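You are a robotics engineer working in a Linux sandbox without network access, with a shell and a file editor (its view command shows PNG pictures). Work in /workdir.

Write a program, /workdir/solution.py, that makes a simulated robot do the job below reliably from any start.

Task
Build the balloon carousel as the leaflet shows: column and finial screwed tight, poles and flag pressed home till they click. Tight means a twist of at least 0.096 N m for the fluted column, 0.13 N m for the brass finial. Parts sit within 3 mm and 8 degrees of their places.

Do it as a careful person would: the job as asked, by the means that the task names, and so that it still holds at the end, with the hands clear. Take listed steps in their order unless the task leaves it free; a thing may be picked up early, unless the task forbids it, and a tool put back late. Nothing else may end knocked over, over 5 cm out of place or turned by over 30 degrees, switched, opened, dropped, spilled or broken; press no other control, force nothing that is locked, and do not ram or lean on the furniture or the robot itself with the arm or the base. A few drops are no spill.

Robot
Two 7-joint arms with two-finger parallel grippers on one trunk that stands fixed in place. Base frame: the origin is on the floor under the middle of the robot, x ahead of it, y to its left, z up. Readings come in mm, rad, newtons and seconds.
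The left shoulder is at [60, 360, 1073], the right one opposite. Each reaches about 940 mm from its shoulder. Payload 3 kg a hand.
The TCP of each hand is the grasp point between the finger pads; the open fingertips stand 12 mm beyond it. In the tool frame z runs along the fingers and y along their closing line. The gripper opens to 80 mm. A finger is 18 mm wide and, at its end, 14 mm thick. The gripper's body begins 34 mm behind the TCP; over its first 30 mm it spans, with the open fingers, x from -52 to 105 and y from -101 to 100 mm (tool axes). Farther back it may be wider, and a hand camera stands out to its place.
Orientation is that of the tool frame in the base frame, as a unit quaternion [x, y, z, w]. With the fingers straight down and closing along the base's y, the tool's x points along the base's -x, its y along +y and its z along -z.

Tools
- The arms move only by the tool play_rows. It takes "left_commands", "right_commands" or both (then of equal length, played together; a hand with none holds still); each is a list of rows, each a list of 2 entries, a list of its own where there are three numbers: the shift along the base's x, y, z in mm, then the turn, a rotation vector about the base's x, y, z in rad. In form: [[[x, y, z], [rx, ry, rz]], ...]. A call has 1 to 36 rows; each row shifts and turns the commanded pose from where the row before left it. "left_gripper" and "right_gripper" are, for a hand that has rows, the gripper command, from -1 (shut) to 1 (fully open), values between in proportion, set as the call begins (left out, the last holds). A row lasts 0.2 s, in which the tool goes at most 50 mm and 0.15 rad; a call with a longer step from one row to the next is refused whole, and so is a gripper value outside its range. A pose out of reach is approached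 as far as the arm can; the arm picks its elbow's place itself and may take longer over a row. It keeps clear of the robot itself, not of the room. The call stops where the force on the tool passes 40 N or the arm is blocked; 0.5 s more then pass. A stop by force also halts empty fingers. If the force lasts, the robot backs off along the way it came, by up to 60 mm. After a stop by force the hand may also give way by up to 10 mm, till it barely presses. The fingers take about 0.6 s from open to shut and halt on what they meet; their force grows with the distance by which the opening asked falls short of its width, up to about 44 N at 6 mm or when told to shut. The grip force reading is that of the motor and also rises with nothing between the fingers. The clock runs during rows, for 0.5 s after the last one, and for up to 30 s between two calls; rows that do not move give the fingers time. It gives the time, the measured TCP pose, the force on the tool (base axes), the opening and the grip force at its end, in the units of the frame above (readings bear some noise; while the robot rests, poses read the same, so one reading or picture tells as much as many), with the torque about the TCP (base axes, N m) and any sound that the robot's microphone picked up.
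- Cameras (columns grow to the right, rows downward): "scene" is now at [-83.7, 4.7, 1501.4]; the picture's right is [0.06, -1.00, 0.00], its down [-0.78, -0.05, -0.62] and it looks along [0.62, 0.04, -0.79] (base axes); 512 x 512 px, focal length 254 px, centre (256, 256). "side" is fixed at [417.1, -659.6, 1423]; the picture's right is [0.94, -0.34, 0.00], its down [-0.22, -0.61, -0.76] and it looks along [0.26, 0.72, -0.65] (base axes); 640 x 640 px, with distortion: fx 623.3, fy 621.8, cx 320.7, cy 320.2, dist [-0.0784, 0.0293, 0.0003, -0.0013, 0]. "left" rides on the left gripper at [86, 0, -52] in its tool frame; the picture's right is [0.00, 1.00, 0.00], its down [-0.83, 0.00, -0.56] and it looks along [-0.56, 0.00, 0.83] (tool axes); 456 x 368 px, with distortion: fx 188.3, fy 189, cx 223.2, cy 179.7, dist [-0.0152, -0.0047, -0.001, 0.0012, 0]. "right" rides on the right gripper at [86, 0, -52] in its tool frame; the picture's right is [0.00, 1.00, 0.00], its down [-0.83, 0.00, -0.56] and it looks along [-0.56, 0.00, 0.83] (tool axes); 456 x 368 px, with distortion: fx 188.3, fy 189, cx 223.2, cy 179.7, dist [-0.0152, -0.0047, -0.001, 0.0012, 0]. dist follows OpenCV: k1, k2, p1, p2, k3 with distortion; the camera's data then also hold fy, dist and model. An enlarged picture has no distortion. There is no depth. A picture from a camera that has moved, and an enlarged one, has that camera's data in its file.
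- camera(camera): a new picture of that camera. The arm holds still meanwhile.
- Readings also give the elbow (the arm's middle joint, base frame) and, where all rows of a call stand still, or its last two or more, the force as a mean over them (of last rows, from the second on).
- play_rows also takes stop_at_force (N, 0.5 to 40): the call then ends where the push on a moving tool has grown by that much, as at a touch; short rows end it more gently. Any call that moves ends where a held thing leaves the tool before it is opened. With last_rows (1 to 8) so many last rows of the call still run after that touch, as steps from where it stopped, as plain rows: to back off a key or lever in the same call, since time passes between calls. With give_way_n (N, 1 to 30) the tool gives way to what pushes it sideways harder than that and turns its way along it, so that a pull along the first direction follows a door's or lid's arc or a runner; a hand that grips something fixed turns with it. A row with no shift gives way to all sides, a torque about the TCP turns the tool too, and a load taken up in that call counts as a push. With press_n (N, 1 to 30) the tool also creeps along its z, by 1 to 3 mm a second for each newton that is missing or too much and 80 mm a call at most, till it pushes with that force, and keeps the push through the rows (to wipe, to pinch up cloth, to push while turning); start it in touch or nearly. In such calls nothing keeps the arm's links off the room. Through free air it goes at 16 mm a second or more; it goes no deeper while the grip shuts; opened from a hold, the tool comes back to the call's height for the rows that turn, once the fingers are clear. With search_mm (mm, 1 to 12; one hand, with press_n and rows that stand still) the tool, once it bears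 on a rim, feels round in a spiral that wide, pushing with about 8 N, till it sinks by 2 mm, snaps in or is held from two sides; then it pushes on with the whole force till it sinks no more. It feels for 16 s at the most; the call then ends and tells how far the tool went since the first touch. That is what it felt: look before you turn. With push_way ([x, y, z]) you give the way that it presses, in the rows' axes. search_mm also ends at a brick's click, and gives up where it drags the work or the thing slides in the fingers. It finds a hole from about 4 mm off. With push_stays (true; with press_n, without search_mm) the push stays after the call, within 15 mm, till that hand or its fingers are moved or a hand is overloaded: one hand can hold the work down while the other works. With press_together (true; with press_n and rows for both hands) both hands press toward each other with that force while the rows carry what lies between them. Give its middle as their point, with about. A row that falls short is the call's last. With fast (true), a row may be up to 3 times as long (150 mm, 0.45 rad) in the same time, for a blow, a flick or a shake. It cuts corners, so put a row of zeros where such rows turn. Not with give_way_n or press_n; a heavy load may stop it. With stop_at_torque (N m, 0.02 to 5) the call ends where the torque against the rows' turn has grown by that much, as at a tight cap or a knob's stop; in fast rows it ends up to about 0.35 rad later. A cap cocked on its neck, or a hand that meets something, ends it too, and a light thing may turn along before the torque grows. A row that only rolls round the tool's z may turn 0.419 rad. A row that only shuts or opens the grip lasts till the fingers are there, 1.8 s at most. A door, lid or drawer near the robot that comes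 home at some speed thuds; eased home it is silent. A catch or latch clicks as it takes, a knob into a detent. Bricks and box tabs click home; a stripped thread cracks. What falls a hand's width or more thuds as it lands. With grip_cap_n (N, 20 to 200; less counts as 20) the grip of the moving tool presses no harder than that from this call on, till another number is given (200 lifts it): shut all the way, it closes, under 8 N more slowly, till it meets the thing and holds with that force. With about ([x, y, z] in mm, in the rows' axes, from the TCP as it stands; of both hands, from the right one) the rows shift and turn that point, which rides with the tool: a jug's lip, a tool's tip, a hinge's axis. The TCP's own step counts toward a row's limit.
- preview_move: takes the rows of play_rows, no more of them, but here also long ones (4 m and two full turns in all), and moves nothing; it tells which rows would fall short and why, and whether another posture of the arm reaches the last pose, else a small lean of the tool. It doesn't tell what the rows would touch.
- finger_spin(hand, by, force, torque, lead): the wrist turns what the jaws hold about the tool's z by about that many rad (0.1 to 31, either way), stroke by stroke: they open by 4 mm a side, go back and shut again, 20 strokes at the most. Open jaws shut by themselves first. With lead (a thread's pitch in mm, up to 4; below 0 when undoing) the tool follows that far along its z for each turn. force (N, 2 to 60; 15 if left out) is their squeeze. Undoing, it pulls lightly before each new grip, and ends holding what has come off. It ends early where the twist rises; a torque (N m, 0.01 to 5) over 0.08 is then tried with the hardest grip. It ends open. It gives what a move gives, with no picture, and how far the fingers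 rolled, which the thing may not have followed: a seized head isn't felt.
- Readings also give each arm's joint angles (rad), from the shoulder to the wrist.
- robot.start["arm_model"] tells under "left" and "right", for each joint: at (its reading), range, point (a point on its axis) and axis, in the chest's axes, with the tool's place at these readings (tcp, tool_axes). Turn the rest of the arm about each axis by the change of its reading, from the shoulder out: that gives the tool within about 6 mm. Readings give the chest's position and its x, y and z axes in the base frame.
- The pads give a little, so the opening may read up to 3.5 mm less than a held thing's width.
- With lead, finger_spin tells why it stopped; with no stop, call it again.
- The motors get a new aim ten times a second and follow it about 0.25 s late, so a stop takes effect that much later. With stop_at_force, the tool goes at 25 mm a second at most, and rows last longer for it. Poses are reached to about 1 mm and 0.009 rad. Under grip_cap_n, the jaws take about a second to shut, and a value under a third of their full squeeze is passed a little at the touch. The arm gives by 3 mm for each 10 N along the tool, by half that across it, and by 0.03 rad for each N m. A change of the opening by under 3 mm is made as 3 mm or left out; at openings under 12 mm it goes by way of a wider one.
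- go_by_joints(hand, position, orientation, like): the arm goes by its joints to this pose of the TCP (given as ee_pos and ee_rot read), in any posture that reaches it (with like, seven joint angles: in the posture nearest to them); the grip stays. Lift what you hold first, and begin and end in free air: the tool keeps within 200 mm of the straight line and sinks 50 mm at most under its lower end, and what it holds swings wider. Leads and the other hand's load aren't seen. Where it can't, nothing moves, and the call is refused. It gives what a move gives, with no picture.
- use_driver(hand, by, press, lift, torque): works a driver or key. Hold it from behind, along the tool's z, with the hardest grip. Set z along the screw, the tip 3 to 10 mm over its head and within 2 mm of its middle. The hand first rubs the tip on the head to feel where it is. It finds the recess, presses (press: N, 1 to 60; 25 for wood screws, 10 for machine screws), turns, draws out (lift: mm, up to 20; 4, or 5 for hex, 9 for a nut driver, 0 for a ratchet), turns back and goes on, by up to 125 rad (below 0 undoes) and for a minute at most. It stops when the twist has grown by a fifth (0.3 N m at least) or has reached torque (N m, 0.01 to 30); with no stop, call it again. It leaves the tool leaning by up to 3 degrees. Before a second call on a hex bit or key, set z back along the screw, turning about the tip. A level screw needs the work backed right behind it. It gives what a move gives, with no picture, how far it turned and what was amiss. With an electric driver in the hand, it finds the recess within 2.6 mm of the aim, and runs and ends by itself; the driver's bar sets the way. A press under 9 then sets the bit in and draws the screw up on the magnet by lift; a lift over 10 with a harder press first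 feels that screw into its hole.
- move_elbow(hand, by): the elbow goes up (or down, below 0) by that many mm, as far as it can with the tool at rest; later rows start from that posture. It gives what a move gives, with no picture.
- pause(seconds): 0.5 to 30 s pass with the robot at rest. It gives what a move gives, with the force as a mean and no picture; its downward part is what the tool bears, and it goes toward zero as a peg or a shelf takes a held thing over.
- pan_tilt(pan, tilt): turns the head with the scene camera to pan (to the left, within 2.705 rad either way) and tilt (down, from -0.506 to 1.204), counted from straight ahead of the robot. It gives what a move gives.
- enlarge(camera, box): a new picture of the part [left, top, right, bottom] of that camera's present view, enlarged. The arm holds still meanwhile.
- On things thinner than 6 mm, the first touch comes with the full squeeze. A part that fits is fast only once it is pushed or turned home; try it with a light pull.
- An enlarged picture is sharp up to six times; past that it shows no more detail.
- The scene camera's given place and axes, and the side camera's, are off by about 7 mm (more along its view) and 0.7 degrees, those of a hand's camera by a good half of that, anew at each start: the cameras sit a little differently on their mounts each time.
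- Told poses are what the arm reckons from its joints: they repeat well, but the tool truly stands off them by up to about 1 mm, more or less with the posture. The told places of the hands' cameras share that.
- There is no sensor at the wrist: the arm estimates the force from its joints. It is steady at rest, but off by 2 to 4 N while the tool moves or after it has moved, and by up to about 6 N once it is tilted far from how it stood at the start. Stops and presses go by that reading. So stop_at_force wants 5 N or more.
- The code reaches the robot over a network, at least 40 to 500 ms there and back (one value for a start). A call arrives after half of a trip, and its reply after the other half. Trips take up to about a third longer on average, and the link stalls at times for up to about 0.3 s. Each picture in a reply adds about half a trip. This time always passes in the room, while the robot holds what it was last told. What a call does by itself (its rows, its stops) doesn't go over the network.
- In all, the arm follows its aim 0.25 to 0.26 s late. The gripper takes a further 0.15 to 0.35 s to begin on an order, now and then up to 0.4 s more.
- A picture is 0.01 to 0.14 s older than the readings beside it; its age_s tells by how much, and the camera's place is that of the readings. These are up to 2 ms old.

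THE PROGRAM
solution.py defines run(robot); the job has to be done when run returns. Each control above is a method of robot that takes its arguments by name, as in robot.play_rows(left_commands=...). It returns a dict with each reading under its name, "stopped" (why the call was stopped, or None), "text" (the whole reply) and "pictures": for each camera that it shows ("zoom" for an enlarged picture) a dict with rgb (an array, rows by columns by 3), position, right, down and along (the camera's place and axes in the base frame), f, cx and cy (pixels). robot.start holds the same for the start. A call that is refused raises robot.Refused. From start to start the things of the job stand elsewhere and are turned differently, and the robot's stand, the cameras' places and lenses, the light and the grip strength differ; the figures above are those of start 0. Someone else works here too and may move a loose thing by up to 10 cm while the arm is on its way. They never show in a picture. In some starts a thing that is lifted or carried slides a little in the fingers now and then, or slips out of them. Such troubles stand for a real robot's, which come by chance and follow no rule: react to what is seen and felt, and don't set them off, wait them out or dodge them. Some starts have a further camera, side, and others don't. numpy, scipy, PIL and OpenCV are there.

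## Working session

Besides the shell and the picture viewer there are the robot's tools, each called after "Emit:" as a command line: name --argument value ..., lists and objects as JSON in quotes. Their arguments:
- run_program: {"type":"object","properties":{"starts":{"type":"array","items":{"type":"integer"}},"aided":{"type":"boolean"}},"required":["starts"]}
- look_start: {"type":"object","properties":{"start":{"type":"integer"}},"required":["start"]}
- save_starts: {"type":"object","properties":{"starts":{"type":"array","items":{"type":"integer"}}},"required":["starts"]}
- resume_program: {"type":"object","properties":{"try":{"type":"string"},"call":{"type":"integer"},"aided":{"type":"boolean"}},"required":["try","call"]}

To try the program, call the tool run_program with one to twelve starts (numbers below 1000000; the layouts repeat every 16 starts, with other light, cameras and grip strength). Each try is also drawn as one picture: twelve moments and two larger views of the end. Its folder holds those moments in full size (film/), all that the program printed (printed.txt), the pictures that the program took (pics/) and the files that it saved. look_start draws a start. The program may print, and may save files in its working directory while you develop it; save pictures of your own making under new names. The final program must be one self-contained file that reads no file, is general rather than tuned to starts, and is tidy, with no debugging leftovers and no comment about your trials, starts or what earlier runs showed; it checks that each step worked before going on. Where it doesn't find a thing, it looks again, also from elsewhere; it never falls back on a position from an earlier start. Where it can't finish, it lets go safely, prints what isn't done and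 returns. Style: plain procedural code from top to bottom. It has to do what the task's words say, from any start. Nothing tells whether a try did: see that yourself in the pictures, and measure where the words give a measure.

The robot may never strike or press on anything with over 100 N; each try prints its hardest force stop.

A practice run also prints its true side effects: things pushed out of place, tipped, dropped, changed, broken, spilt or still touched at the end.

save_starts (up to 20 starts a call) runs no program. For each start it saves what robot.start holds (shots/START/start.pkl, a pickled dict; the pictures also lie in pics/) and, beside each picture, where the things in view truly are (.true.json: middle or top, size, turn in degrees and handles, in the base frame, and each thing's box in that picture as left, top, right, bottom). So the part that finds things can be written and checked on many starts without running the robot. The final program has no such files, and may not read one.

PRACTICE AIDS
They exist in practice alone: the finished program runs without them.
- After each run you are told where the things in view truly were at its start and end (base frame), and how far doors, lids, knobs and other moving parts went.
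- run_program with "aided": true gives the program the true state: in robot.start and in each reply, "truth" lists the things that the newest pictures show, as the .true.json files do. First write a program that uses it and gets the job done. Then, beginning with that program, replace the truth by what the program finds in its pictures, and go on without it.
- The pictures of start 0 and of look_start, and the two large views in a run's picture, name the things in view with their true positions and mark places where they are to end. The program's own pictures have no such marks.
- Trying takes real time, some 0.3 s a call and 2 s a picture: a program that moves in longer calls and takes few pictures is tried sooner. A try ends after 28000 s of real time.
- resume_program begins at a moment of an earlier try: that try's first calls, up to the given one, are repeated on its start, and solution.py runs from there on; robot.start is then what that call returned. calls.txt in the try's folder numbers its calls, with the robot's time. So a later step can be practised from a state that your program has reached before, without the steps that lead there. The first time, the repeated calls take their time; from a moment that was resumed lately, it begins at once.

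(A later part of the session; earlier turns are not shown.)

```bash
cd /workdir && cat src/d_find.py
```

```text
# ---------------------------------------------------------------- the room

BOARD = 14.0
CELL = 4.0
MAP_X, MAP_Y = np.arange(400, 1080, CELL), np.arange(-640, 720, CELL)


def on_map(layer, points):
    return lookup(layer, (points[..., 1::-1] - [MAP_Y[0], MAP_X[0]]) / CELL)


def ground(points):
    """The height of the table, or of a board on it, under points."""
    return state["table"] + on_map(state["boards"], points)


def share_seen(views, colour, points, blur=0.0):
    """Of the views that show each point, the share in which it has a colour; and how many do show it."""
    hits, seen = np.zeros(points.shape[:-1]), np.zeros(points.shape[:-1])
    for view in views:
        pixels, depth = project(view, points)
        inside = in_frame(view, pixels)
        inside[inside] = depth[inside] < lookup(view["sight"], pixels[inside])
        if inside.any():
            size = max(0.3, blur * view["f"] / float(np.median(depth[inside])))
            mask = cv2.GaussianBlur(colour_mask(view, colour).astype(np.float32), (0, 0), size)
            hits += lookup(mask, pixels) * inside
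            seen += inside
    return hits / (seen + 0.3), seen


def mark_sight(views, sought=None, skip=()):
    """Note how far each pixel sees before the fingers or a known part cut it off; one of the sought colour blinds it."""
    for view in views:
        bodies = [(place_points(view["tool"], grid(*zip(low, high))), False)
                  for low, high in hand_boxes(view["opening"])[:4] + [[-2], [2]]]
        for name in sorted(things.keys() - {sought, *skip}):
            rims = [ring(radius, height, 10) for radius, height, _ in SHAPES[kind_of(name)]["profile"]]
            bodies.append((place_points(things[name], np.concatenate(rims)),
                           sought and marks_of(name)[0][0] == marks_of(sought)[0][0]))
        shadows = [(*project(view, points), alike) for points, alike in bodies]
        shadows = [(0 if alike else int(depth.max()), pixels) for pixels, depth, alike in shadows if depth.min() > 20]
        view["sight"] = np.full(view["rgb"].shape[:2], 9999, np.int16)
        for depth, pixels in sorted(shadows, key=lambda shadow: -shadow[0]):
            cv2.fillConvexPoly(view["sight"], cv2.convexHull(np.rint(pixels).astype(np.int32)), depth)


def table_cells(views):
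    """The cells of the map, how bare the table is at each and how many views show it."""
    mark_sight(views)
    cells = grid(MAP_X, MAP_Y, [state["table"]]).reshape(len(MAP_X), len(MAP_Y), 3)
    return cells, *share_seen(views, "table", cells)


def map_room(views):
    """Find the table's front edge, the wall at its left end and the leaflets that stand at its back."""
    cells, bare, _ = table_cells(views)
    labels = ndimage.label(ndimage.uniform_filter(bare, 5) > 0.35)[0]
    top = labels == 1 + np.bincount(labels.ravel())[1:].argmax()
    front = MAP_X[int(np.median(top.argmax(0)[top.any(0)]))]
    end = max(MAP_Y[-1 - int(np.median(top[:, ::-1].argmax(1)[top.any(1)]))], arms["left"]["point"][0, 1] + 66)
    back, sheet = np.full(len(MAP_Y), MAP_X[-1]), [np.zeros((0, 3))]
    covered = (bare < 0.2) & (cells[..., 0] > front + 320) & (cells[..., 1] < end)
    labels, count = ndimage.label(ndimage.binary_opening(covered, np.ones((8, 8))))
    for label in range(1, count + 1):
        blob = labels == label
        deep = blob.sum(0) > 15
        if deep.sum() > 25:
            slope, level = siegelslopes(MAP_X[blob.argmax(0)[deep]], MAP_Y[deep])
            line = level + slope * MAP_Y - CELL
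            under = ndimage.binary_dilation(deep & (MAP_X[blob.argmax(0)] < line + 40), iterations=2)
            back[under] = line[under]
            feet = np.column_stack([line + 9, MAP_Y, np.full(len(line), state["table"])])[under][::3]
            sheet.append((feet[:, None] + np.outer(np.arange(0, 320, 13), [0.5, 0, 0.87])).reshape(-1, 3))
    sheet = np.concatenate(sheet)
    state.update(front=front, wall=end + 4, back=back, sheet=np.column_stack([sheet, np.full(len(sheet), 9.0)]))


def map_table(views):
    """Find the boards, and what else lies on the table besides the known parts."""
    cells, bare, seen = table_cells(views)
    within = (cells[..., 0] > state["front"]) & (cells[..., 0] < state["back"]) & (cells[..., 1] < state["wall"] - 8)
    wood = share_seen(views, "wood", cells + BOARD * UP)[0]
    boards = ndimage.binary_closing((wood > 0.35) & within, np.ones((5, 5)))
    boards = ndimage.binary_opening(boards, np.ones((5, 5)))
    labels, count = ndimage.label(boards)
    for label in range(1, count + 1):
        boards |= ndimage.binary_closing(labels == label, np.ones((11, 11)))
    low = within & (bare < 0.1) & (seen > 0) & ~ndimage.binary_dilation(boards, iterations=6)
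    for name, pose in things.items():
        low &= cKDTree(balls_at(kind_of(name), pose)[:, :2]).query(cells[..., :2])[0] > 35
    low = ndimage.binary_dilation(ndimage.binary_opening(low, np.ones((3, 3))), iterations=2)
    state.update(boards=BOARD * boards, around_boards=BOARD * ndimage.binary_dilation(boards, iterations=3),
                 heights=np.maximum(BOARD * boards, 55.0 * low))


# ---------------------------------------------------------------- finding parts

def colour_score(views, name, pose, blur=1.0):
    """How well the pictures show a part's colours at a pose, or at many; 1 is enough."""
    marks = marks_of(name)
    score = 1.0
    for colour, points, enough in marks:
        share = share_seen(views, colour, place_points(pose, points), blur)[0]
        score = score * (share.mean(-1) / enough) ** (1 / len(marks))
    return score


def inside_others(points, skip):
    """Which points lie within a known part or behind a leaflet."""
    inside = points[..., 0] > np.interp(points[..., 1], MAP_Y, state["back"]) + 0.4 * (points[..., 2] - state["table"] - 20)
    for name, (place, axes) in things.items():
        if name not in skip:
            local = (points - place) @ axes
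            margin = 0 if kind_of(name) in ("base", "canopy") else 3
            inside |= np.hypot(local[..., 0], local[..., 1]) < margin + radius_at(kind_of(name), local[..., 2])
    return inside


def drop_of(name, pose):
    """How far a part at a pose, or at many, is above the nearest thing that it could rest on."""
    kind = kind_of(name)
    above = lowest(kind, pose) - state["table"]
    core = place_points(pose, on_axis(0, length_of(kind), 3))
    middle = core[..., 1, :]
    levels = [on_map(state["boards"], core).min(-1), on_map(state["around_boards"], core[..., :2, :]).max(-1)]
    if kind == "pole":
        levels = [np.where(tilt(pose[1]) < 0.3, BOARD / 2, level) for level in levels]
    for other in things.keys() & {"base", "canopy"} - {name}:
        over = np.linalg.norm((middle - things[other][0])[..., :2], axis=-1) < radius_of(other)
        levels.append(np.where(over, things[other][0][2] + key_of(other)[2] - state["table"], levels[0]))
    drops = above[..., None] - np.stack(levels, -1)
    return np.take_along_axis(drops, np.abs(drops).argmin(-1)[..., None], -1)[..., 0] * (state["table"] > 0)


def attitudes(kind, count, dice):
    """Ways in which a part may stand, lie or lean, drawn at random."""
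    if kind == "base":
        lean = np.zeros(count)
    elif kind == "canopy":
        lean = dice.uniform(0, 0.6, count) * (dice.random(count) < 0.3)
    else:
        way = dice.random(count)
        lying = dice.normal(LYING[kind], 0.08, count)
        lean = np.where(way < 0.15, 0, np.where(way < 0.75, lying, dice.uniform(0, 2, count)))
    spin = dice.uniform(0, 2 * np.pi, count)
    if kind == "flag":
        spin = np.where(lean > 1.3, dice.choice([-1.57, 1.57], count) + dice.normal(0, 0.35, count), spin)
    return about(2, dice.uniform(0, 2 * np.pi, count)) @ about(1, lean) @ about(2, spin)


def guesses(views, name, spots):
    """Likely poses of a part by its colours, the best first; its key patch is sought among the given spots."""
    kind = kind_of(name)
    key, size = key_of(kind), SHAPES[kind]["key"][1]
    colour, _, enough = marks_of(name)[0]
    spots = spots[share_seen(views, colour, spots, 0.5 * size)[0] > 0.5 * enough]
    spots = spots[~inside_others(spots, [name])]
    if not len(spots):
        return []
    dice = np.random.default_rng(len(spots))
    count = 40000 if kind in ("pole", "column", "flag") else 8000
    keys, axes = spots[dice.integers(len(spots), size=count)], attitudes(kind, count, dice)
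    long = length_of(kind) > 100
    for jitter in (4, 3, 2, 1.5, 1, 0):
        pose = (keys - axes @ key, axes)
        core = place_points(pose, on_axis(0.1 * length_of(kind), 0.9 * length_of(kind), 5))
        score = (1 - inside_others(core, [name]).mean(-1)) / (1 + (drop_of(name, pose) / (7 + 2 * jitter)) ** 4)
        score *= np.where(tilt(axes) < 0.15, 1, 0.9)
        score[score > 0.3] *= colour_score(views, name, (pose[0][score > 0.3], axes[score > 0.3]), 0.8 + 0.4 * jitter)
        best = []
        while len(best) < 12 and score.max() > 0.3:
            best.append(score.argmax())
            same = np.linalg.norm(keys - keys[best[-1]], axis=1) < max(14, size)
            if long or kind == "flag":
                same = np.linalg.norm(np.cross(keys - keys[best[-1]], axes[best[-1], :, 2]), axis=1) < 14
                same &= axes[:, :, 2] @ axes[best[-1], :, 2] > 0.9
            score[same] = -np.abs(score[same])
        if not jitter or not best:
            return [(pose[0][i], axes[i]) for i in best if -score[i] > 0.5]
        best = np.repeat(best, 250)
        shake = dice.normal(size=(len(best), 7)) * dice.random((len(best), 1)) * jitter
        shake[::250] = 0
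        keys = keys[best] + shake[:, :3] + axes[best, :, 2] * shake[:, 6:] * (3 if long else 0)
        swing = {"base": [0, 0, 0.08], "canopy": [0.015, 0.015, 0.08], "flag": [0.08] * 3}.get(kind, [0.015] * 3)
        axes = turn(shake[:, 3:6] * swing) @ axes[best]


def views_of(views, place):
    return [view for view in views if in_frame(view, project(view, place)[0], 12)]


def settle_pose(views, name, guess):
    """The best fitting pose near a guess, with the share of its edges that the pictures bear out."""
    kind, skip = kind_of(name), [name]
    middle = guess[0] + guess[1] @ key_of(kind)
    views = views_of(views, middle)

    def slid(axes):
        pose = (middle - axes @ key_of(kind), axes)
        return slide(views, kind, raised(pose, -drop_of(name, pose)), skip, LEVEL[:2], 8)

    found = []
    if tilt(guess[1]) < 0.25 or kind in ("balloon", "finial"):
        pose, depth = slid(about(2, heading(guess[1])))[0], 1.0
        if not state["table"]:
            pose, depth = slide(views, kind, pose, skip, LEVEL[::2], 10)[0], 4.0
        found.append(fit(views, kind, pose, skip, [4, 4, depth, 0.003, 0.003, 0.15]))
        if found[0][1] > 0.55 or kind == "base":
            return found[0]
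    tries = about(2, np.array([0, -0.12, 0.12, -0.25, 0.25] if kind == "flag" else [0])) @ guess[1]
    if kind in ("balloon", "finial"):
        tries = [*about(2, np.arange(12) * np.pi / 6) @ about(1, LYING[kind]),
                 *about(2, np.arange(8) * np.pi / 4) @ about(1, 0.75)]
    for pose, _ in sorted(map(slid, tries), key=lambda option: -option[1])[:3]:
        pose, support = fit(views, kind, pose, skip, [4, 4, 2, 0.2, 0.2, 0.2], reaches=(3, 2.5, 2, 1.5, 1, 0.6, 0.4))
        found.append((pose, support * 0.8))
        pose = slide(views, kind, raised(pose, -drop_of(name, pose)), skip, LEVEL[:2], 5)[0]
        pose, support = fit(views, kind, pose, skip, [4, 4, 0.4, 0.03, 0.03, 0.1], pivot=0.35 * length_of(kind))
        found.append((pose, support * 0.92))
    return max(found, key=lambda option: option[1])


def search(views, name, spots):
    """The pose at which the pictures best show a part, and how sure that is."""
    mark_sight(views, name)
    best = (None, 0.0)
    for guess in guesses(views, name, spots)[:8]:
        pose, support = settle_pose(views, name, guess)
        sure = support * min(1.0, float(colour_score(views, name, pose)))
        best = (pose, sure) if sure > best[1] else best
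        if sure > 0.5:
            break
    return best


def spots_for(name):
    """Places where a part's key patch may be: over the table, and over the carousel."""
    spots = grid(np.arange(state["front"], 1000, 4), np.arange(-600, state["wall"], 4),
                 state["table"] + np.arange(4, 150 if name == "column" else 64, 6))
    return np.concatenate([spots, things["base"][0] + grid(*[np.arange(-68, 69, 4)] * 2, np.arange(64, 200, 6))])


def set_base(pose):
    """Note the base's pose; the parts on it go along."""
    things["base"] = pose
    things.update({name: compose(pose, seat) for name, seat in seats.items()})


def top_piece():
    """The widest part that shows from above, the base or the canopy on it, and its seat."""
    return ("canopy", seats["canopy"]) if "canopy" in seats else ("base", (np.zeros(3), LEVEL))


def base_turn(views, most):
    """By what angle, up to some, the base has to be turned for the pictures to show the carousel's colours."""
    angles = np.arange(-most, most, 0.02)
    bases = (np.tile(things["base"][0], (len(angles), 1)), about(2, angles) @ things["base"][1])
    mark_sight(views, skip=seats.keys() & {*POLES, *BALLOONS})
    score = -0.1 * np.abs(angles)
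    for name, seat in [("base", (np.zeros(3), LEVEL)), *seats.items()]:
        for colour, points, _ in marks_of(name):
            score += share_seen(views, colour, place_points(compose(bases, seat), points), 1.0)[0].mean(-1)
    return angles[score.argmax()]


def fit_carousel(views, place, most):
    """The base's pose near a place, turned from its last by up to some angle, and how well the pictures bear it out."""
    (name, seat), last = top_piece(), things["base"]
    riders = [(pole, seats[pole]) for pole in POLES if pole in seats and name == "base"]
    set_base((place, last[1]))
    swing, fits = base_turn(views, most), []
    for angle in [0, swing] if abs(swing) > 0.03 else [0]:
        set_base((place, about(2, angle) @ last[1]))
        pose, sure = fit(views, name, things[name], [name], [3, 3, 0.5, 0.002, 0.002, 0.1], riders=riders)
        found, axes = compose(pose, invert(seat))
        fits.append(((found, about(2, heading(axes))), sure))
    set_base(last)
    return max(fits, key=lambda option: option[1])


def hidden(eyes, points, skip):
    """For many places of a camera, whether a known part stands between it and a point."""
    balls = np.concatenate([np.zeros((0, 4))] + [balls_at(kind_of(name), things[name]) for name in things.keys() - skip])
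    rays = unit(eyes - points)[:, None]
    offsets = balls[:, :3] - np.broadcast_to(points, eyes.shape)[:, None]
    along = (offsets * rays).sum(-1)
    return ((along > 12) & ((offsets ** 2).sum(-1) - along ** 2 < (balls[:, 3] + 3) ** 2)).any(1)


def calibrate(views, hand):
    """Find how a hand's camera sits on its mount from its views of the base; returns the base as that arm has it."""
    views = views_of([view for view in views if view["hand"] == hand], things["base"][0] + BASE_TOP * UP)
    base = things["base"]
    for reach in (14, 4):
        matches = []
        for view in views:
            pose = slide([view], "base", base, ["base"], LEVEL[:2], reach)[0]
            pose, support = fit([view], "base", pose, ["base"], [5, 5, 5, 0.02, 0.02, 0.05], reaches=(3, 2, 1, 0.6))
            if support > 0.3:
                match = match_edges(view, "base", pose, ["base"], 0.6)
                weight = match["sure"] * np.exp(-(match["miss"] / (2.5 * match["grain"])) ** 2) / match["grain"]
                matches.append(dict(match, points=(match["points"] - pose[0]) @ pose[1],
                                    weight=weight * np.sqrt(8 / max(len(weight), 200)) / match["scale"]))

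        def misses(values):
            parts = [values[4:] / [2.5, 2.5, 6, 0.007, 0.007, 0.007], (values[:4] - start[:4]) / [20, 20, 20, 0.2]]
            for match in matches:
                points = place_points((values[:3], about(2, values[3])), match["points"])
                pixels = project(match["view"], points, values[4:])[0]
                parts.append(((pixels * match["normals"]).sum(1) - match["aim"]) * match["weight"])
            return np.concatenate(parts)

        start = np.r_[base[0], heading(base[1]), state["offset"][hand]]
        best = least_squares(misses, start, x_scale=[1, 1, 1, 0.01, 1, 1, 1, 0.004, 0.004, 0.004]).x
        base, state["offset"][hand] = (best[:3], about(2, best[3])), best[4:]
    if len(matches) < len(views) - 1:
        raise Setback("the base did not stay where it was")
    return base
```

```bash
cd /workdir && cat src/e_arms.py src/f_look.py
```

```text
# ---------------------------------------------------------------- the arms

ELBOW_IN = np.array([-0.2, 0.2, 1, 0, 0, 0, 0])  # a change of the joints that swings an arm away from the wall


def other(hand):
    return HANDS[1 - HANDS.index(hand)]


def sense_of(hand):
    """1 for the right arm, and -1 for the left, which is its mirror image."""
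    return np.sign(arms[hand]["axis"][0, 2])


def toward_shoulder(hand, places):
    return unit((arms[hand]["point"][0] - places) * [1, 1, 0])


def read_arms(start):
    chest = (np.array(start["chest position"]), np.array(start["chest axes"]).T)
    for hand in HANDS:
        model = {key: np.array(value, float) for key, value in start["arm_model"][hand].items()}
        arms[hand] = dict(at=model["at"], range=model["range"], point=place_points(chest, model["point"]),
                          axis=unit(model["axis"] @ chest[1].T),
                          tool=compose(chest, (model["tcp"], turn(turn_vector(model["tool_axes"].T)))))


def arm_chain(hand, joints):
    """For many sets of joint angles: the tool's poses, and a point on each joint's axis and that axis."""
    arm = arms[hand]
    link, points, axes = (np.zeros((len(joints), 3)), np.tile(LEVEL, (len(joints), 1, 1))), [], []
    for point, axis, angle in zip(arm["point"], arm["axis"], (joints - arm["at"]).T):
        points.append(link[0] + link[1] @ point)
        axes.append(link[1] @ axis)
        turned = link[1] @ turn(np.outer(angle, axis))
        link = (points[-1] - turned @ point, turned)
    return compose(link, arm["tool"]), np.stack(points, 1), np.stack(axes, 1)


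def solve_joints(hand, poses, joints):
    """Joint angles that reach the poses, sought from the given ones with the elbow's swivel kept; and which do."""
    low, high = arms[hand]["range"].T + [[0.08], [-0.08]]
    low[3], low[6], high[6] = 0.6, low[6] + 0.14, high[6] - 0.14
    joints, active = joints.copy(), np.arange(len(joints))
    for _ in range(25):
        tool, points, axes = arm_chain(hand, joints[active])
        miss = np.concatenate([(poses[0][active] - tool[0]) / 300,
                               turn_vector(poses[1][active] @ tool[1].transpose(0, 2, 1))], 1)
        slopes = np.concatenate([np.cross(axes, tool[0][:, None] - points) / 300, axes], 2)
        slopes[:, 2] = 0
        step = (slopes @ np.linalg.solve(slopes.transpose(0, 2, 1) @ slopes + 1e-3 * np.eye(6), miss[..., None]))[..., 0]
        joints[active] += step / np.maximum(1, np.abs(step[:, :6]).max(1, keepdims=True) / 0.4)
        joints[:, :6] = np.clip(joints[:, :6], low[:6], high[:6])
        active = active[np.abs(miss).max(1) > 1e-3]
        if not len(active):
            break
    middle = (low[6] + high[6]) / 2
    joints[:, 6] = wrap(joints[:, 6] - middle) + middle
    reached = (joints[:, 6] > low[6]) & (joints[:, 6] < high[6])
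    reached[active] = False
    return joints, reached


def arm_balls(hand, joints):
    """An arm from its shoulder to its flange as balls, for many postures."""
    tool, points, axes = arm_chain(hand, joints)
    shoulder, upper, elbow, wrist = (points[:, joint] for joint in (0, 2, 3, 5))
    hinge, side, fingers = axes[:, 3], axes[:, 5] * sense_of(hand), tool[1][:, :, 2]
    back = axes[:, 4] * np.sign((axes[:, 4] * (elbow - wrist)).sum(1, keepdims=True))
    balls = [(shoulder + 0.7 * (upper - shoulder), 65), (elbow + 52 * hinge, 65), (elbow - 52 * hinge, 65),
             (wrist + 330 * back, 62), (wrist + 260 * back, 60), (wrist + 180 * back + 45 * side, 50),
             (wrist + 95 * back + 75 * side, 48), (wrist + 80 * side, 56), (wrist - 5 * side, 54),
             (tool[0] - 245 * fingers, 50), (tool[0] - 200 * fingers, 50), (tool[0] - 140 * fingers, 52)]
    return np.stack([np.column_stack([centre, np.full(len(centre), radius)]) for centre, radius in balls], 1)


def obstacles(hand, near, reach, skip):
    """The loose and the fitted parts, the leaflets and the other arm as balls, as far as they are near some places."""
    balls = [state["sheet"]] + [balls_at(kind_of(name), pose) for name, pose in things.items() if name not in skip]
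    if other(hand) not in skip:
        gripper = np.array([[0, -65, -65], [0, 0, -65], [0, 65, -65], [85, 0, -65], [0, 0, -15]])
        balls.append(np.column_stack([place_points(tool_pose(other(hand)), gripper), np.full(len(gripper), 68)]))
        balls.append(arm_balls(other(hand), joints_of(other(hand))[None])[0] + [0, 0, 0, 15])
    balls = np.concatenate(balls)
    return balls[cKDTree(near.reshape(-1, 3)).query(balls[:, :3])[0] < reach + balls[:, 3]]


def ball_gap(balls, others):
    """For each set of balls, the least gap to other balls and to the wall."""
    gap = state["wall"] - (balls[..., 1] + balls[..., 3]).max(1)
    for ball in balls.transpose(1, 0, 2) if len(others) else ():
        gap = np.minimum(gap, (cdist(ball[:, :3], others[:, :3]) - others[:, 3]).min(1) - ball[:, 3])
    return gap


def hand_gap(hand, tool, opening, skip=()):
    """For many poses of the tool, the least gap between the hand and anything else."""
    boxes = hand_boxes(opening)
    corners = place_points(tool, np.concatenate([grid(*zip(low, high)) for low, high in boxes]))
    over = corners[..., 2] - state["table"] - on_map(state["heights"], corners)
    gap = np.minimum(2 * over.min(1), state["wall"] - corners[..., 1].max(1))
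    balls = obstacles(hand, tool[0], 185, skip).astype(np.float32)
    if len(balls):
        local = ((balls[:, :3] - tool[0][:, None]) @ tool[1]).astype(np.float32)
        for low, high in boxes.astype(np.float32):
            outside = local - np.clip(local, low, high)
            gap = np.minimum(gap, (np.sqrt(np.einsum("nmi,nmi->nm", outside, outside)) - balls[:, 3]).min(1))
    return gap


def arm_gap(hand, joints, skip=()):
    """For many postures, the least gap between the arm and anything else, less a margin."""
    balls = arm_balls(hand, joints)
    over = (balls[..., 2] - balls[..., 3]).min(1) - state["table"] - 30
    return np.minimum(ball_gap(balls, obstacles(hand, balls[..., :3], 110, skip)), over) - 6


def load_gap(hand, tool):
    """For many poses of the tool, the least gap between the part that it holds and anything else."""
    balls = balls_at(kind_of(load["name"]), compose(tool, load["pose"]))
    over = balls[..., 2] - balls[..., 3] - state["table"] - on_map(state["heights"], balls[..., :3])
    return np.minimum(ball_gap(balls, obstacles(hand, balls[..., :3], 50, [])), over.min(1))


def rank_postures(hand, tool, opening, skip=(), least=2.0):
    """For many poses of the tool, the best posture of the arm and its cost, which is infinite where there is none."""
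    gap = hand_gap(hand, tool, opening, skip)
    shoulder = arms[hand]["point"][0]
    free = np.flatnonzero((gap > least) & (np.linalg.norm(tool[0] - shoulder, axis=1) < 1000))
    best, costs = np.zeros((len(gap), 7)), np.full(len(gap), np.inf)
    for swivel in (0.0, -0.5, 0.5, -1.0) if len(free) else ():
        seeds = np.tile([0, 0.5, swivel, 1.7, 0, 1.0, 0], (len(free), 1))
        bearing = np.arctan2(*(tool[0][free] - shoulder)[:, 1::-1].T)
        seeds[:, 0] = bearing * sense_of(hand) - 0.7 * swivel
        joints, reached = solve_joints(hand, (tool[0][free], tool[1][free]), seeds)
        room = np.minimum(arm_gap(hand, joints, skip), 40)
        slack = np.abs(joints[..., None] - arms[hand]["range"]).min((1, 2))
        cost = (0.3 * abs(swivel) + 5 / np.maximum(room, 0.1) + 5 / np.minimum(gap[free], 25)
                + 3 * np.maximum(0.5 - slack, 0) + 3 * np.maximum(0.9 - joints[:, 3], 0)
                + 5 * np.maximum(0.4 - joints[:, 5], 0) + 0.3 * np.maximum(np.abs(joints[:, 4]) - 1, 0)
                + np.abs(joints - joints_of(hand)) @ [0, 0, 0.2, 0, 0, 0, 0.04])
        better = reached & (room > 0) & (cost < costs[free])
        best[free[better]], costs[free[better]] = joints[better], cost[better]
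    return best, costs


def rank_descents(hand, tool, hover, opening, skip):
    """For many poses of the tool, the posture from which to come straight down on each, and its cost."""
    joints, costs = rank_postures(hand, tool, opening, skip)
    good = np.flatnonzero(np.isfinite(costs))
    if len(good):
        low, hover = (tool[0][good], tool[1][good]), np.broadcast_to(hover, costs.shape)[good, None]
        above, clear = solve_joints(hand, raised(low, hover), joints[good])
        clear &= (arm_gap(hand, above, skip) > 0) & (np.abs(above - joints[good]).max(1) < 0.8)
        for share in np.arange(1, 7) / 6:
            clear &= hand_gap(hand, raised(low, share * hover), opening, skip) > 2
        joints[good], costs[good[~clear]] = above, np.inf
    return joints, costs


def cheapest(costs, count):
    return [choice for choice in np.argsort(costs)[:count] if np.isfinite(costs[choice])]


def between(start, end):
    """Postures on the straight way between two, at short steps."""
    return np.linspace(start, end, 2 + int(np.abs((end - start) * [1, 1, 1, 1, 0.5, 0.5, 0.3]).max() / 0.012))


def route(hand, goal):
    """Postures that lead up, across and down again to a goal without touching anything; None if there are none."""
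    def gaps(joints):
        tool = arm_chain(hand, joints)[0]
        gap = hand_gap(hand, tool, opening_of(hand))
        return np.minimum(gap, load_gap(hand, tool)) if holds(hand) else gap

    def clear(path, margin):
        return all(arm_gap(hand, part).min() > min(margin / 2 + 2, arm_room) and gaps(part).min() > margin
                   for part in (path[::5], path))

    arm_room = arm_gap(hand, np.array([joints_of(hand), goal])).min() - 1
    lifts = np.array([0, 20, 45, 75, 110, 150, 200, 260])
    ladders = []
    for end in (joints_of(hand), goal):
        ends = np.tile(end, (len(lifts), 1))
        place, axes = arm_chain(hand, ends)[0]
        inward = toward_shoulder(hand, place) * np.maximum(lifts - 110, 0)[:, None] * 0.5
        rungs = solve_joints(hand, (place + np.outer(lifts, UP) + inward, axes), ends)[0]
        rungs[:, 6] = end[6] + wrap(rungs[:, 6] - end[6])
        gap = gaps(rungs)
        usable = np.logical_and.accumulate((gap > min(gap[0] - 3, 5)) & (arm_gap(hand, rungs) > min(arm_room, 3)))
        ladders.append([(lift, rung) for lift, rung, good in zip(lifts, rungs, usable) if good])
    ways = sorted(((up + down + 500 * bend, start, end, bend) for up, start in ladders[0] for down, end in ladders[1]
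                   for bend in (0, 0.3, 0.6, 1.0)), key=lambda way: way[0])
    for margin in (18, 8, 3):
        for _, start, end, bend in ways:
            way = [start, (start + end) / 2 + bend * ELBOW_IN, end] if bend else [start, end]
            path = np.concatenate([between(*leg) for leg in zip(way, way[1:])])[::2]
            place = arm_chain(hand, path)[0][0]
            high = np.linalg.norm((place[0] - place[-1])[:2]) < 70 or place[:, 2].min() > state["table"] + 185
            if (high or holds(hand) or margin < 8) and clear(path, margin):
                return [joints_of(hand), *way, goal]
    return None


# ---------------------------------------------------------------- moving

STILL = [[0.0, 0.0, 0.0], [0.0, 0.0, 0.0]]


def listen(reply):
    """Note whether the last thing heard was a part clicking home or coming loose again."""
    for sound in re.findall("snap|click|pop", " ".join(re.findall("heard:.*", reply.get("text", "")))):
        state["clicked"] = sound != "pop"
    return reply


def note(reply):
    state["reading"] = listen(reply)
    return reply


def tool_pose(hand):
    reading = state["reading"]
    return np.array(reading[f"{hand}_ee_pos"]), Rotation.from_quat(reading[f"{hand}_ee_rot"]).as_matrix()


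def joints_of(hand):
    return np.array(state["reading"][f"{hand}_joint angles"])


def opening_of(hand):
    return state["reading"][f"{hand}_opening"]


def holds(hand):
    return load.get("hand") == hand


def play(robot, hand, rows, **options):
    return note(robot.play_rows(**{f"{hand}_commands": np.asarray(rows, float).tolist()}, **options))


def grip(robot, hand, opening, **options):
    """Drive the jaws to an opening, and tell the one that they come to."""
    play(robot, hand, [STILL], **{f"{hand}_gripper": float(np.clip(opening / 40 - 1, -1, 1))}, **options)
    return opening_of(hand)


def shift(robot, hand, way, swing=(0, 0, 0), step=20, **options):
    """Shift and turn the tool along a straight line."""
    count = int(np.clip(np.ceil(max(np.linalg.norm(way) / step, np.linalg.norm(swing) / 0.12)), 1, 36))
    return play(robot, hand, [[np.divide(way, count), np.divide(swing, count)]] * count, **options)


def move(robot, hand, pose, **options):
    place, axes = tool_pose(hand)
    return shift(robot, hand, pose[0] - place, turn_vector(pose[1] @ axes.T), **options)


def go_by_joints(robot, hand, joints):
    place, axes = arm_chain(hand, joints[None])[0]
    return note(robot.go_by_joints(hand=hand, position=place[0].tolist(),
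                                   orientation=Rotation.from_matrix(axes[0]).as_quat().tolist(),
                                   like=np.clip(joints, *arms[hand]["range"].T).tolist()))


def sweep(robot, hand, start, end):
    """Follow the straight way between two postures gently, by rows."""
    place, axes = arm_chain(hand, between(start, end))[0]
    steps = np.maximum(np.linalg.norm(np.diff(place, axis=0), axis=1) / 30,
                       np.linalg.norm(turn_vector(axes[1:] @ axes[:-1].transpose(0, 2, 1)), axis=1) / 0.1)
    gone = np.r_[0, np.cumsum(steps)]
    picks = np.minimum(np.searchsorted(gone, np.linspace(0, gone[-1], 2 + int(gone[-1]))[1:]), len(gone) - 1)
    now = tool_pose(hand)
    place, axes = np.concatenate([[now[0]], place[picks]]), np.concatenate([[now[1]], axes[picks]])
    return play(robot, hand, np.stack([np.diff(place, axis=0), turn_vector(axes[1:] @ axes[:-1].transpose(0, 2, 1))], 1))


def travel(robot, hand, goal):
    """Take an arm to a posture, up and down by rows and across by its joints; tells whether there was a way."""
    way = route(hand, goal) or []
    for leg, (start, end) in enumerate(zip(way, way[1:])):
        size = (np.abs(end - start) * [1, 1, 1, 1, 0.6, 0.6, 0.3]).max()
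        gentle = leg in (0, len(way) - 2) or size < 0.06
        stops = np.linspace(start, end, 2 + int(size))
        for first, last in zip(stops, stops[1:]) if size > 0.002 else ():
            try:
                reply = sweep(robot, hand, first, last) if gentle else go_by_joints(robot, hand, last)
            except robot.Refused:
                return False
            if reply["stopped"]:
                raise Setback(reply["stopped"])
    return bool(way)


def reach_one(robot, hand, tool, extra=0.0):
    """Bring a hand to the handiest of many poses; tells whether it can reach one."""
    joints, costs = rank_postures(hand, tool, opening_of(hand), least=8)
    return any(travel(robot, hand, joints[choice]) for choice in cheapest(costs + extra, 8))


def park(robot, hand):
    """Take an arm back from the table, out of the other one's way."""
    places = grid([400, 460, 520, 580], [160, 210, 260, 320, 380], [1160])
    extra = (places[:, 0] - 1.5 * places[:, 1]) / 150
    places[:, 1] *= np.sign(arms[hand]["point"][0, 1])
    extra += 9 * (places[:, 1] > state["wall"] - 215)
    if tool_pose(hand)[0][2] < 1150:
        reach_one(robot, hand, (places, np.tile(FINGERS_DOWN, (len(places), 1, 1))), extra)


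def take_turn(robot, hand):
    """Give a hand the room to itself, and reckon heights as its arm does."""
    park(robot, other(hand))
    state["table"] = state["levels"].get(hand, state["table"])


# ---------------------------------------------------------------- looking

# the hand, its place, and how far to the left (in pixels) its pictures are aimed
VIEWPOINTS = (("right", (580, -300, 1080), 0), ("right", (620, -110, 1080), -20),
              ("left", (600, 170, 1080), 55), ("left", (620, 20, 1080), 25))
ZOOM_HEIGHT = 373 / 456


def enlarge(robot, hand, centre, half):
    """An enlarged view from a hand's camera, of a box given by its middle and half its width."""
    frame = np.array(state["lens"][hand]["rgb"].shape[1::-1])
    half = np.minimum(np.array([half, half * ZOOM_HEIGHT]), frame / 2)
    centre = np.clip(centre, half, frame - half)
    reply = listen(robot.enlarge(camera=hand, box=[int(edge) for edge in (*(centre - half), *(centre + half))]))
    return make_view(hand, reply["pictures"]["zoom"], opening_of(hand))


def snap(robot, hand, points, margin):
    """An enlarged view that shows some points with a margin round them."""
    lens = state["lens"][hand]
    wide = dict(hand=hand, told=compose(tool_pose(hand), (CAMERA_AT, CAMERA_AXES)), f=lens["f"],
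                centre=np.array([lens["cx"], lens["cy"]]))
    pixels, depth = project(wide, points)
    margin = margin * lens["f"] / depth[:, None]
    low, high = (pixels - margin).min(0), (pixels + margin).max(0)
    return enlarge(robot, hand, (low + high) / 2, max(34, *((high - low) / [2.2, 2.2 * ZOOM_HEIGHT])))


def snap_part(robot, hand, name, pose, margin):
    balls = balls_at(kind_of(name), pose)
    return snap(robot, hand, balls[:, :3], balls[:, 3:] + margin)


def aim_camera(robot, hand, point, distance, bearing, lean, name=None):
    """Point a hand's camera at a place or a part, from about the given tool heading and lean of the view."""
    off = grid(np.arange(-5, 6) * 0.25, [-0.4, -0.2, 0, 0.2, 0.4], [0, 35, 80])
    axes = about(2, bearing + off[:, 0]) @ about(1, CAMERA_LEAN - lean - off[:, 1]) @ FINGERS_DOWN
    eyes = point - (axes @ CAMERA_AXES[:, 2]) * (distance + off[:, 2:])
    costs = np.abs(off) @ [2, 2, 0.015] + 4 * hidden(eyes, point, {name})
    return reach_one(robot, hand, (eyes - axes @ CAMERA_AT, axes), costs)


def survey(robot, attempt):
    """Pictures of the whole table from four places, which differ from one attempt to the next."""
    views = []
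    for hand, place, aside in VIEWPOINTS:
        if not holds(hand):
            take_turn(robot, hand)
            grip(robot, hand, 80)
            steps = (np.arange(3) + attempt) % 3
            places = place + np.outer(steps, [20, -35 * np.sign(place[1]), 0])
            if reach_one(robot, hand, (places, np.tile(FINGERS_DOWN, (3, 1, 1))), np.arange(3)):
                middle = state["lens"][hand]["cx"] + aside
                views += [enlarge(robot, hand, (middle + column, row), 70) for row in (110, 205) for column in (-66, 66)]
    return views


def scan(robot, place, bearing):
    """Pictures of the table round a place, from close by."""
    hand = "left" if place[1] > 0 else "right"
    take_turn(robot, hand)
    if not aim_camera(robot, hand, place, 320, bearing, 0.4):
        return []
    middle = np.array([state["lens"][hand]["cx"], state["lens"][hand]["cy"]])
    return [enlarge(robot, hand, middle + tile, 62) for tile in grid([-58, 58], [-52, 40])]


def circle_base(robot):
    """Pictures of the base from several sides, by both hands."""
    views = []
    for hand, side in (("left", 1), ("right", -1)):
        take_turn(robot, hand)
        for bearing, lean in ((0.9, 0.6), (-0.3, 0.85), (-1.4, 0.5), (-2.6, 0.45), (-3.3, 0.1)):
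            if aim_camera(robot, hand, things["base"][0] + 40 * UP, 240, side * bearing, lean, "base"):
                views.append(snap_part(robot, hand, "base", things["base"], 16))
    return views


def find_base(views):
    """Find the base anew; of headings that look alike it is given the one nearest to the last."""
    last = things.get("base")
    pose, sure = settle_pose(views, "base", last) if last else (None, 0.0)
    if sure < 0.45:
        for name in seats:
            del things[name]
        heights = np.arange(640, 860, 15) if not state["table"] else [state["table"] + BASE_TOP]
        pose, sure = search(views, "base", grid(np.arange(500, 950, 8), np.arange(-400, 450, 8), heights))
    if last:
        set_base(last)
    if sure < 0.25:
        raise Setback("the base is not to be seen")
    set_base(fit_carousel(views_of(views, pose[0]), pose[0], np.pi)[0] if last else pose)


def settle_in(robot, attempt):
    """Learn the room and the hands' cameras, and find the base. Returns pictures of the whole table."""
    views = survey(robot, attempt)
    state["white"] = {hand: balance_white([view for view in views if view["hand"] == hand]) for hand in HANDS}
    things.clear()
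    state["table"] = 0.0
    find_base(views)
    state["table"] = things["base"][0][2]
    map_room(views)
    state["heights"] = np.full(state["heights"].shape, 160.0)
    around = circle_base(robot)
    bases = {hand: calibrate(around + views, hand) for hand in HANDS}
    state["levels"] = {hand: base[0][2] for hand, base in bases.items()}
    set_base(((bases["left"][0] + bases["right"][0]) / 2, bases["left"][1]))
    state["table"] = things["base"][0][2]
    map_room(views)
    return views


def shows_in_place(views, name):
    """Whether the pictures bear out that a part is where it is thought to be."""
    mark_sight(views, name)
    pose, sure = fit(views_of(views, things[name][0]), kind_of(name), things[name], [name], [1, 1, 1, 0.01, 0.01, 0.1])
    return sure * min(1.0, float(colour_score(views, name, pose))) > 0.3


def take_stock(robot, attempt):
    """Find the base and the loose parts afresh; those that don't show well are sought from closer by."""
    if state["levels"]:
        views = survey(robot, attempt)
        find_base(views)
    else:
        views = settle_in(robot, attempt)
    if load:
        return
    doubted = state.pop("doubted", None)
    if doubted and not shows_in_place(views, doubted):
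        del seats[doubted]
    loose = [name for name in SEARCH_ORDER if name not in seats]
    for name in loose:
        things.pop(name, None)
    places = grid([620, 820], np.linspace(-380, state["wall"] - 120, 4))
    if "lost_at" in state:
        lost_at = state.pop("lost_at")[:2]
        places = [lost_at, lost_at, *places[np.argsort(np.linalg.norm(places - lost_at, axis=1))]]
    places, hinted = list(places), set()
    for count in range(12):
        map_table(views)
        for name in [name for name in loose if name not in things]:
            pose, sure = search(views, name, spots_for(name))
            if sure > max(0.46 - 0.015 * count, 0.35):
                things[name] = pose
            elif sure > 0.28 and name not in hinted:
                hinted.add(name)
                places.insert(0, pose[0][:2])
        if all(name in things for name in loose) or not places:
            break
        views += scan(robot, np.r_[places.pop(0), state["table"]], (attempt + count) % 3 * 1.3 - 1.3)
    map_table(views)


def begin(robot):
    """Forget all, and take the room to be tight until it has been seen."""
    for record in (state, things, seats, load):
        record.clear()
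    note(robot.start)
    read_arms(robot.start)
    blank = np.zeros((len(MAP_X), len(MAP_Y)))
    balls = arm_balls("left", joints_of("left")[None])[0]
    state.update(offset={hand: np.zeros(6) for hand in HANDS}, lens=robot.start["pictures"], table=0.0, levels={},
                 boards=blank, around_boards=blank, heights=blank, back=np.full(len(MAP_Y), MAP_X[-1]),
                 sheet=np.zeros((0, 4)), wall=(balls[:, 1] + balls[:, 3]).max() + 10, dice=np.random.default_rng(0),
                 doubt=0.0, clicked=False, step=None)
```

```bash
cd /workdir && ls; ls runs 2>/dev/null | tail -12; cat dev/lg.sh; cat dev/x_trace.py; cat dev/fake.py; cat dev/calls.py; cat /tmp/v.py
```

```text
dev
pics
runs
shots
solution.py
src
start0
024_start58
024_start59
025_start51
026_start57
027_start60
027_start61
027_start62
027_start63
027_start64
027_start65
027_start66
027_start67
#!/bin/bash
# lg.sh run pattern before after : show trace round the n-th match
f=/workdir/runs/$1/trace.txt; [ -f $f ] || f=/workdir/runs/$1/printed.txt
n=$(grep -n -E "$2" $f | sed -n "${5:-1}p" | cut -d: -f1)
sed -n "$((n-$3>0?n-$3:1)),$((n+$4))p" $f | grep -v "^      [a-z]" | sed 's/^ *//; s/  */ /g; s/; the commanded pose is now the measured one//' | cut -c1-200
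import time as _t, pickle as _p, functools as _f, traceback as _tb, builtins as _b
np.set_printoptions(suppress=True,linewidth=200,precision=2)
_T0=_t.time(); _R={}
def _log(*a):
    with open('trace.txt','a') as f: _b.print(*a,file=f)
def print(*a):
    _log('>>>>>>',*a); _R['said']=_R.get('said',0)+1
    if _R['said']<6 or not str(a[0]).startswith('Looking'): _b.print(str(a[0])[:110])
def _short(x):
    if isinstance(x,dict): return '{..}'
    if isinstance(x,tuple) and len(x)==2 and isinstance(x[1],np.ndarray) and x[1].shape==(3,3):
        return f"<{x[0].round(1)} h{np.degrees(heading(x[1])):.0f} t{np.degrees(tilt(x[1])):.1f}>"
    if isinstance(x,(tuple,)): return '('+','.join(_short(y) for y in x)+')'
    if isinstance(x,list): return f'[{len(x)}]'
    if isinstance(x,np.ndarray): return str(x.round(2)) if x.size<8 else f'arr{x.shape}'
    if isinstance(x,(float,np.floating)): return f'{x:.2f}'
    if isinstance(x,(str,int,bool,np.integer,np.bool_)) or x is None: return str(x)
    return ''
_D=[0]
def _wrap(name,after=None,only=None):
    if name not in globals(): return
    f=globals()[name]
    def g(*a,**k):
        if only and _R.get('stack',[''])[-1] not in only: return f(*a,**k)
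        _R.setdefault('stack',['']).append(name); _D[0]+=1; out='!'
        try:
            r=f(*a,**k); out=_short(r); return r
        except Exception as ex:
            if not isinstance(ex,Setback) and not getattr(ex,'told',0):
                _log(_tb.format_exc()); ex.told=1
            raise
        finally:
            _D[0]-=1; _R['stack'].pop()
            try: extra=after(*a) if after else ''
            except Exception as ex: extra='?'
            _log(f"{state['reading']['time']:6.0f} {_R.get('n',0):4d} "+' '*_D[0]+name,' '.join(s for s in map(_short,a) if s),' '.join(f'{x}={_short(y)}' for x,y in k.items()),'->',out,extra)
    globals()[name]=g
def _force(r,h,*a): return f"z {tool_pose(h)[0].round(1)} F {state['reading'][h+'_force']} op {opening_of(h)} clicked {state['clicked']}"
_wrap('take_stock',lambda *a:'\n'+'\n'.join(f'      {n} {_short(p)}' for n,p in things.items())+f"\n      levels {[round(float(v),1) for v in state['levels'].values()]} wall {state['wall']:.0f} offs {[(o*[1,1,1,1e3,1e3,1e3]).round(1) for o in state['offset'].values()]}")
for n in ('fit_part','bring_base_near','clear_the_way','shift_aside','look_closely','come_down_on','run_down','look_at_seat','look_at_tip','carry','lay_down','calibrate','tighten','gauge','base_turn','shows_in_place','put_back','find_base','back_off','finish','put_on'): _wrap(n)
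_wrap('locate',lambda v,n:_short(things[n]))
_wrap('pick_up',lambda *a:load and f"{load['hand']} w {load['width']} slant {np.degrees(slant_of(load['pose'])):.0f} {_short(load['pose'])}")
_wrap('look_at_load',lambda *a:_short(load['pose'])+_short(load_pose()))
_wrap('fit_load')
_wrap('look_at_base',lambda *a:_short(things['base']))
_wrap('inspect',lambda r,h,n,*a:_short(seats.get(n)))
_wrap('fit',only=('gauge','look_at_tip','look_at_base','shows_in_place'))
_wrap('search',only=('locate','take_stock'))
_wrap('lower',_force); _wrap('press',_force)
class _Robot:
    def __init__(s,r): s.r=r; s.start=r.start; s.Refused=r.Refused
    def __getattr__(s,n):
        def call(**k):
            _R['n']=_R.get('n',0)+1
            rec=dict(n=_R['n'],name=n,args=k,stack=list(_R.get('stack',[])))
            try: out=getattr(s.r,n)(**k)
            except s.Refused as ex:
                _log('            *** REFUSED',_R['n'],n,str(ex)[:200]); _p.dump(dict(rec,refused=str(ex)),open('calls.pkl','ab')); _R['n']-=1; raise
            _p.dump(dict(rec,out={a:b for a,b in out.items() if a!='pictures'}),open('calls.pkl','ab'))
            lines=[l[:90] for l in out['text'].split('\n') if l.startswith(('heard','stopped')) and 'changed by as much as was asked' not in l and 'rose to the torque' not in l]
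            if n=='finger_spin': lines+=[str(out['time'])]+[l for l in out['text'].split('\n') if 'rolled' in l or 'rose' in l]
            if n=='go_by_joints':
                d=np.array(out[k['hand']+'_joint angles'])-k['like']
                if np.abs(d).max()>0.15: lines+=['posture off by '+str(d.round(2))]
            if lines: _log('            ***',_R['n'],n,lines)
            return out
        return call
def _keep(name):
    _p.dump((_R.get('n',0),name,{k:v for k,v in state.items() if k!='views'},dict(arms),dict(things),dict(seats),dict(load)),open(f"ck_{_R.get('n',0):04d}_{name.replace(' ','')}.pkl",'wb'))
_fit_part=fit_part
def fit_part(robot,name):
    _keep(name); return _fit_part(robot,name)
_put_on=put_on
def put_on(robot,name):
    _keep('put'+name); return _put_on(robot,name)
_back_off=back_off
def back_off(robot):
    _keep('setback'); return _back_off(robot)
_run=run
def run(robot):
    _run(_Robot(robot))
    _keep('end')
    print(f'real {_t.time()-_T0:.0f} cpu {_t.process_time():.0f}')
exec(open('/workdir/dev/vt.py').read())
# a kinematic stand-in for the robot, to check plans without the simulator
class Fake:
    def __init__(s,start): s.start=start; s.r=dict(start); s.n=0; s.say=True
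    def set(s,h,q):
        p,R=arm_chain(h,q[None])[0]; s.r=dict(s.r); s.r[h+'_joint angles']=q; s.r[h+'_ee_pos']=p[0]; s.r[h+'_ee_rot']=Rotation.from_matrix(R[0]).as_quat(); return s.r
    def go_by_joints(s,hand,position,orientation,like):
        if s.say: print('  gbj',hand,np.round(position),np.round(like,2))
        return s.set(hand,np.array(like))
    def play_rows(s,**k):
        h='left' if 'left_commands' in k else 'right'; rows=np.array(k[h+'_commands']); q=joints_of(h)[None]; p,R=tool_pose(h)
        for d,w in rows: p=p+d; R=turn(w)@R; q=solve_joints(h,(p[None],R[None]),q)[0]
        if s.say and rows.any(): print('  rows',h,len(rows),p.round())
        if h+'_gripper' in k: s.r=dict(s.r); s.r[h+'_opening']=40*(k[h+'_gripper']+1)
        return s.set(h,q[0])
def load_cal(s):
    cal=pickle.load(open('/tmp/cal.pkl','rb')); D=cal_log(s); r=Fake(dict(D['start'],pictures=None)); begin(r); state['white']={}
    for h in HANDS: b,state['offset'][h],state['white'][h]=cal[s,h]
    things['base']=((cal[s,'left'][0][0]+b[0])/2,b[1]); state['table']=things['base'][0][2]
    return r,D['V'],D['C'],truths(s)
def load_ck(run,call):
    f=glob.glob(f'/workdir/runs/{run}/ck_{call:04d}_*.pkl')[0]
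    n,name,st,ar,th,se,lo=pickle.load(open(f,'rb'))
    for a,b in ((state,st),(arms,ar),(things,th),(seats,se),(load,lo)): a.clear(); a.update(b)
    return Fake(state['reading']),name
def pic(run,n):
    import json
    f=sorted(glob.glob(f'/workdir/runs/{run}/pics/*_zoom.png'),key=lambda s:int(s.split('/')[-1].split('_')[0]))[n]; d=json.load(open(f[:-3]+'json')); d['rgb']=cv2.imread(f)[...,::-1].copy(); return d
def pic_at(run,call):
    """the zoom picture taken by a call"""
    L=[l.split() for l in open(f'/workdir/runs/{run}/calls.txt')]
    k=[int(l[0]) for l in L if l[-1]=='enlarge'].index(call)
    return pic(run,k)
import pickle,sys,numpy as np
def calls(run):
    out=[]; f=open(f'/workdir/runs/{run}/calls.pkl','rb')
    while True:
        try: out.append(pickle.load(f))
        except EOFError: return out
if __name__=='__main__':
    run,a,b=sys.argv[1],int(sys.argv[2]),int(sys.argv[3]); want=sys.argv[4:] 
    for c in calls(run):
        if a<=c['n']<=b:
            if 'refused' in c: print(c['n'],'REFUSED',c['args']); continue
            k=c['args']; o=c['out']; h=k.get('hand') or k.get('camera') or ('left' if 'left_commands' in k else 'right')
            rows=k.get(h+'_commands'); s=''
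            if rows: r=np.array(rows).sum(0); s=f"{len(rows)}x {r[0].round(1)} {r[1].round(2)}"
            opts={a:(round(b,2) if isinstance(b,float) else b) for a,b in k.items() if 'commands' not in a and a not in('hand','camera','position','orientation','like','push_way','box')}
            if c['name']=='enlarge': print(c['n'],'enlarge',h,c['stack'][-1])
            else: print(c['n'],c['name'][:5],h[0],s,opts,'->',o[h+'_ee_pos'],'F',o[h+'_force'],'Tz',o[h+'_ft_torque'][2],'op',o[h+'_opening'],(o['stopped'] or '')[:70])
            for t in o.get('truth',[]):
                if any(w in t['name'] for w in want): print('        ',t['name'],t['centre'],t['yaw'],t['tilt'])
exec(open('/workdir/dev/fake.py').read())
run=sys.argv[1]; sheet([pic_at(run,int(c))['rgb'] for c in sys.argv[2:]],3,'/tmp/v.png')
```

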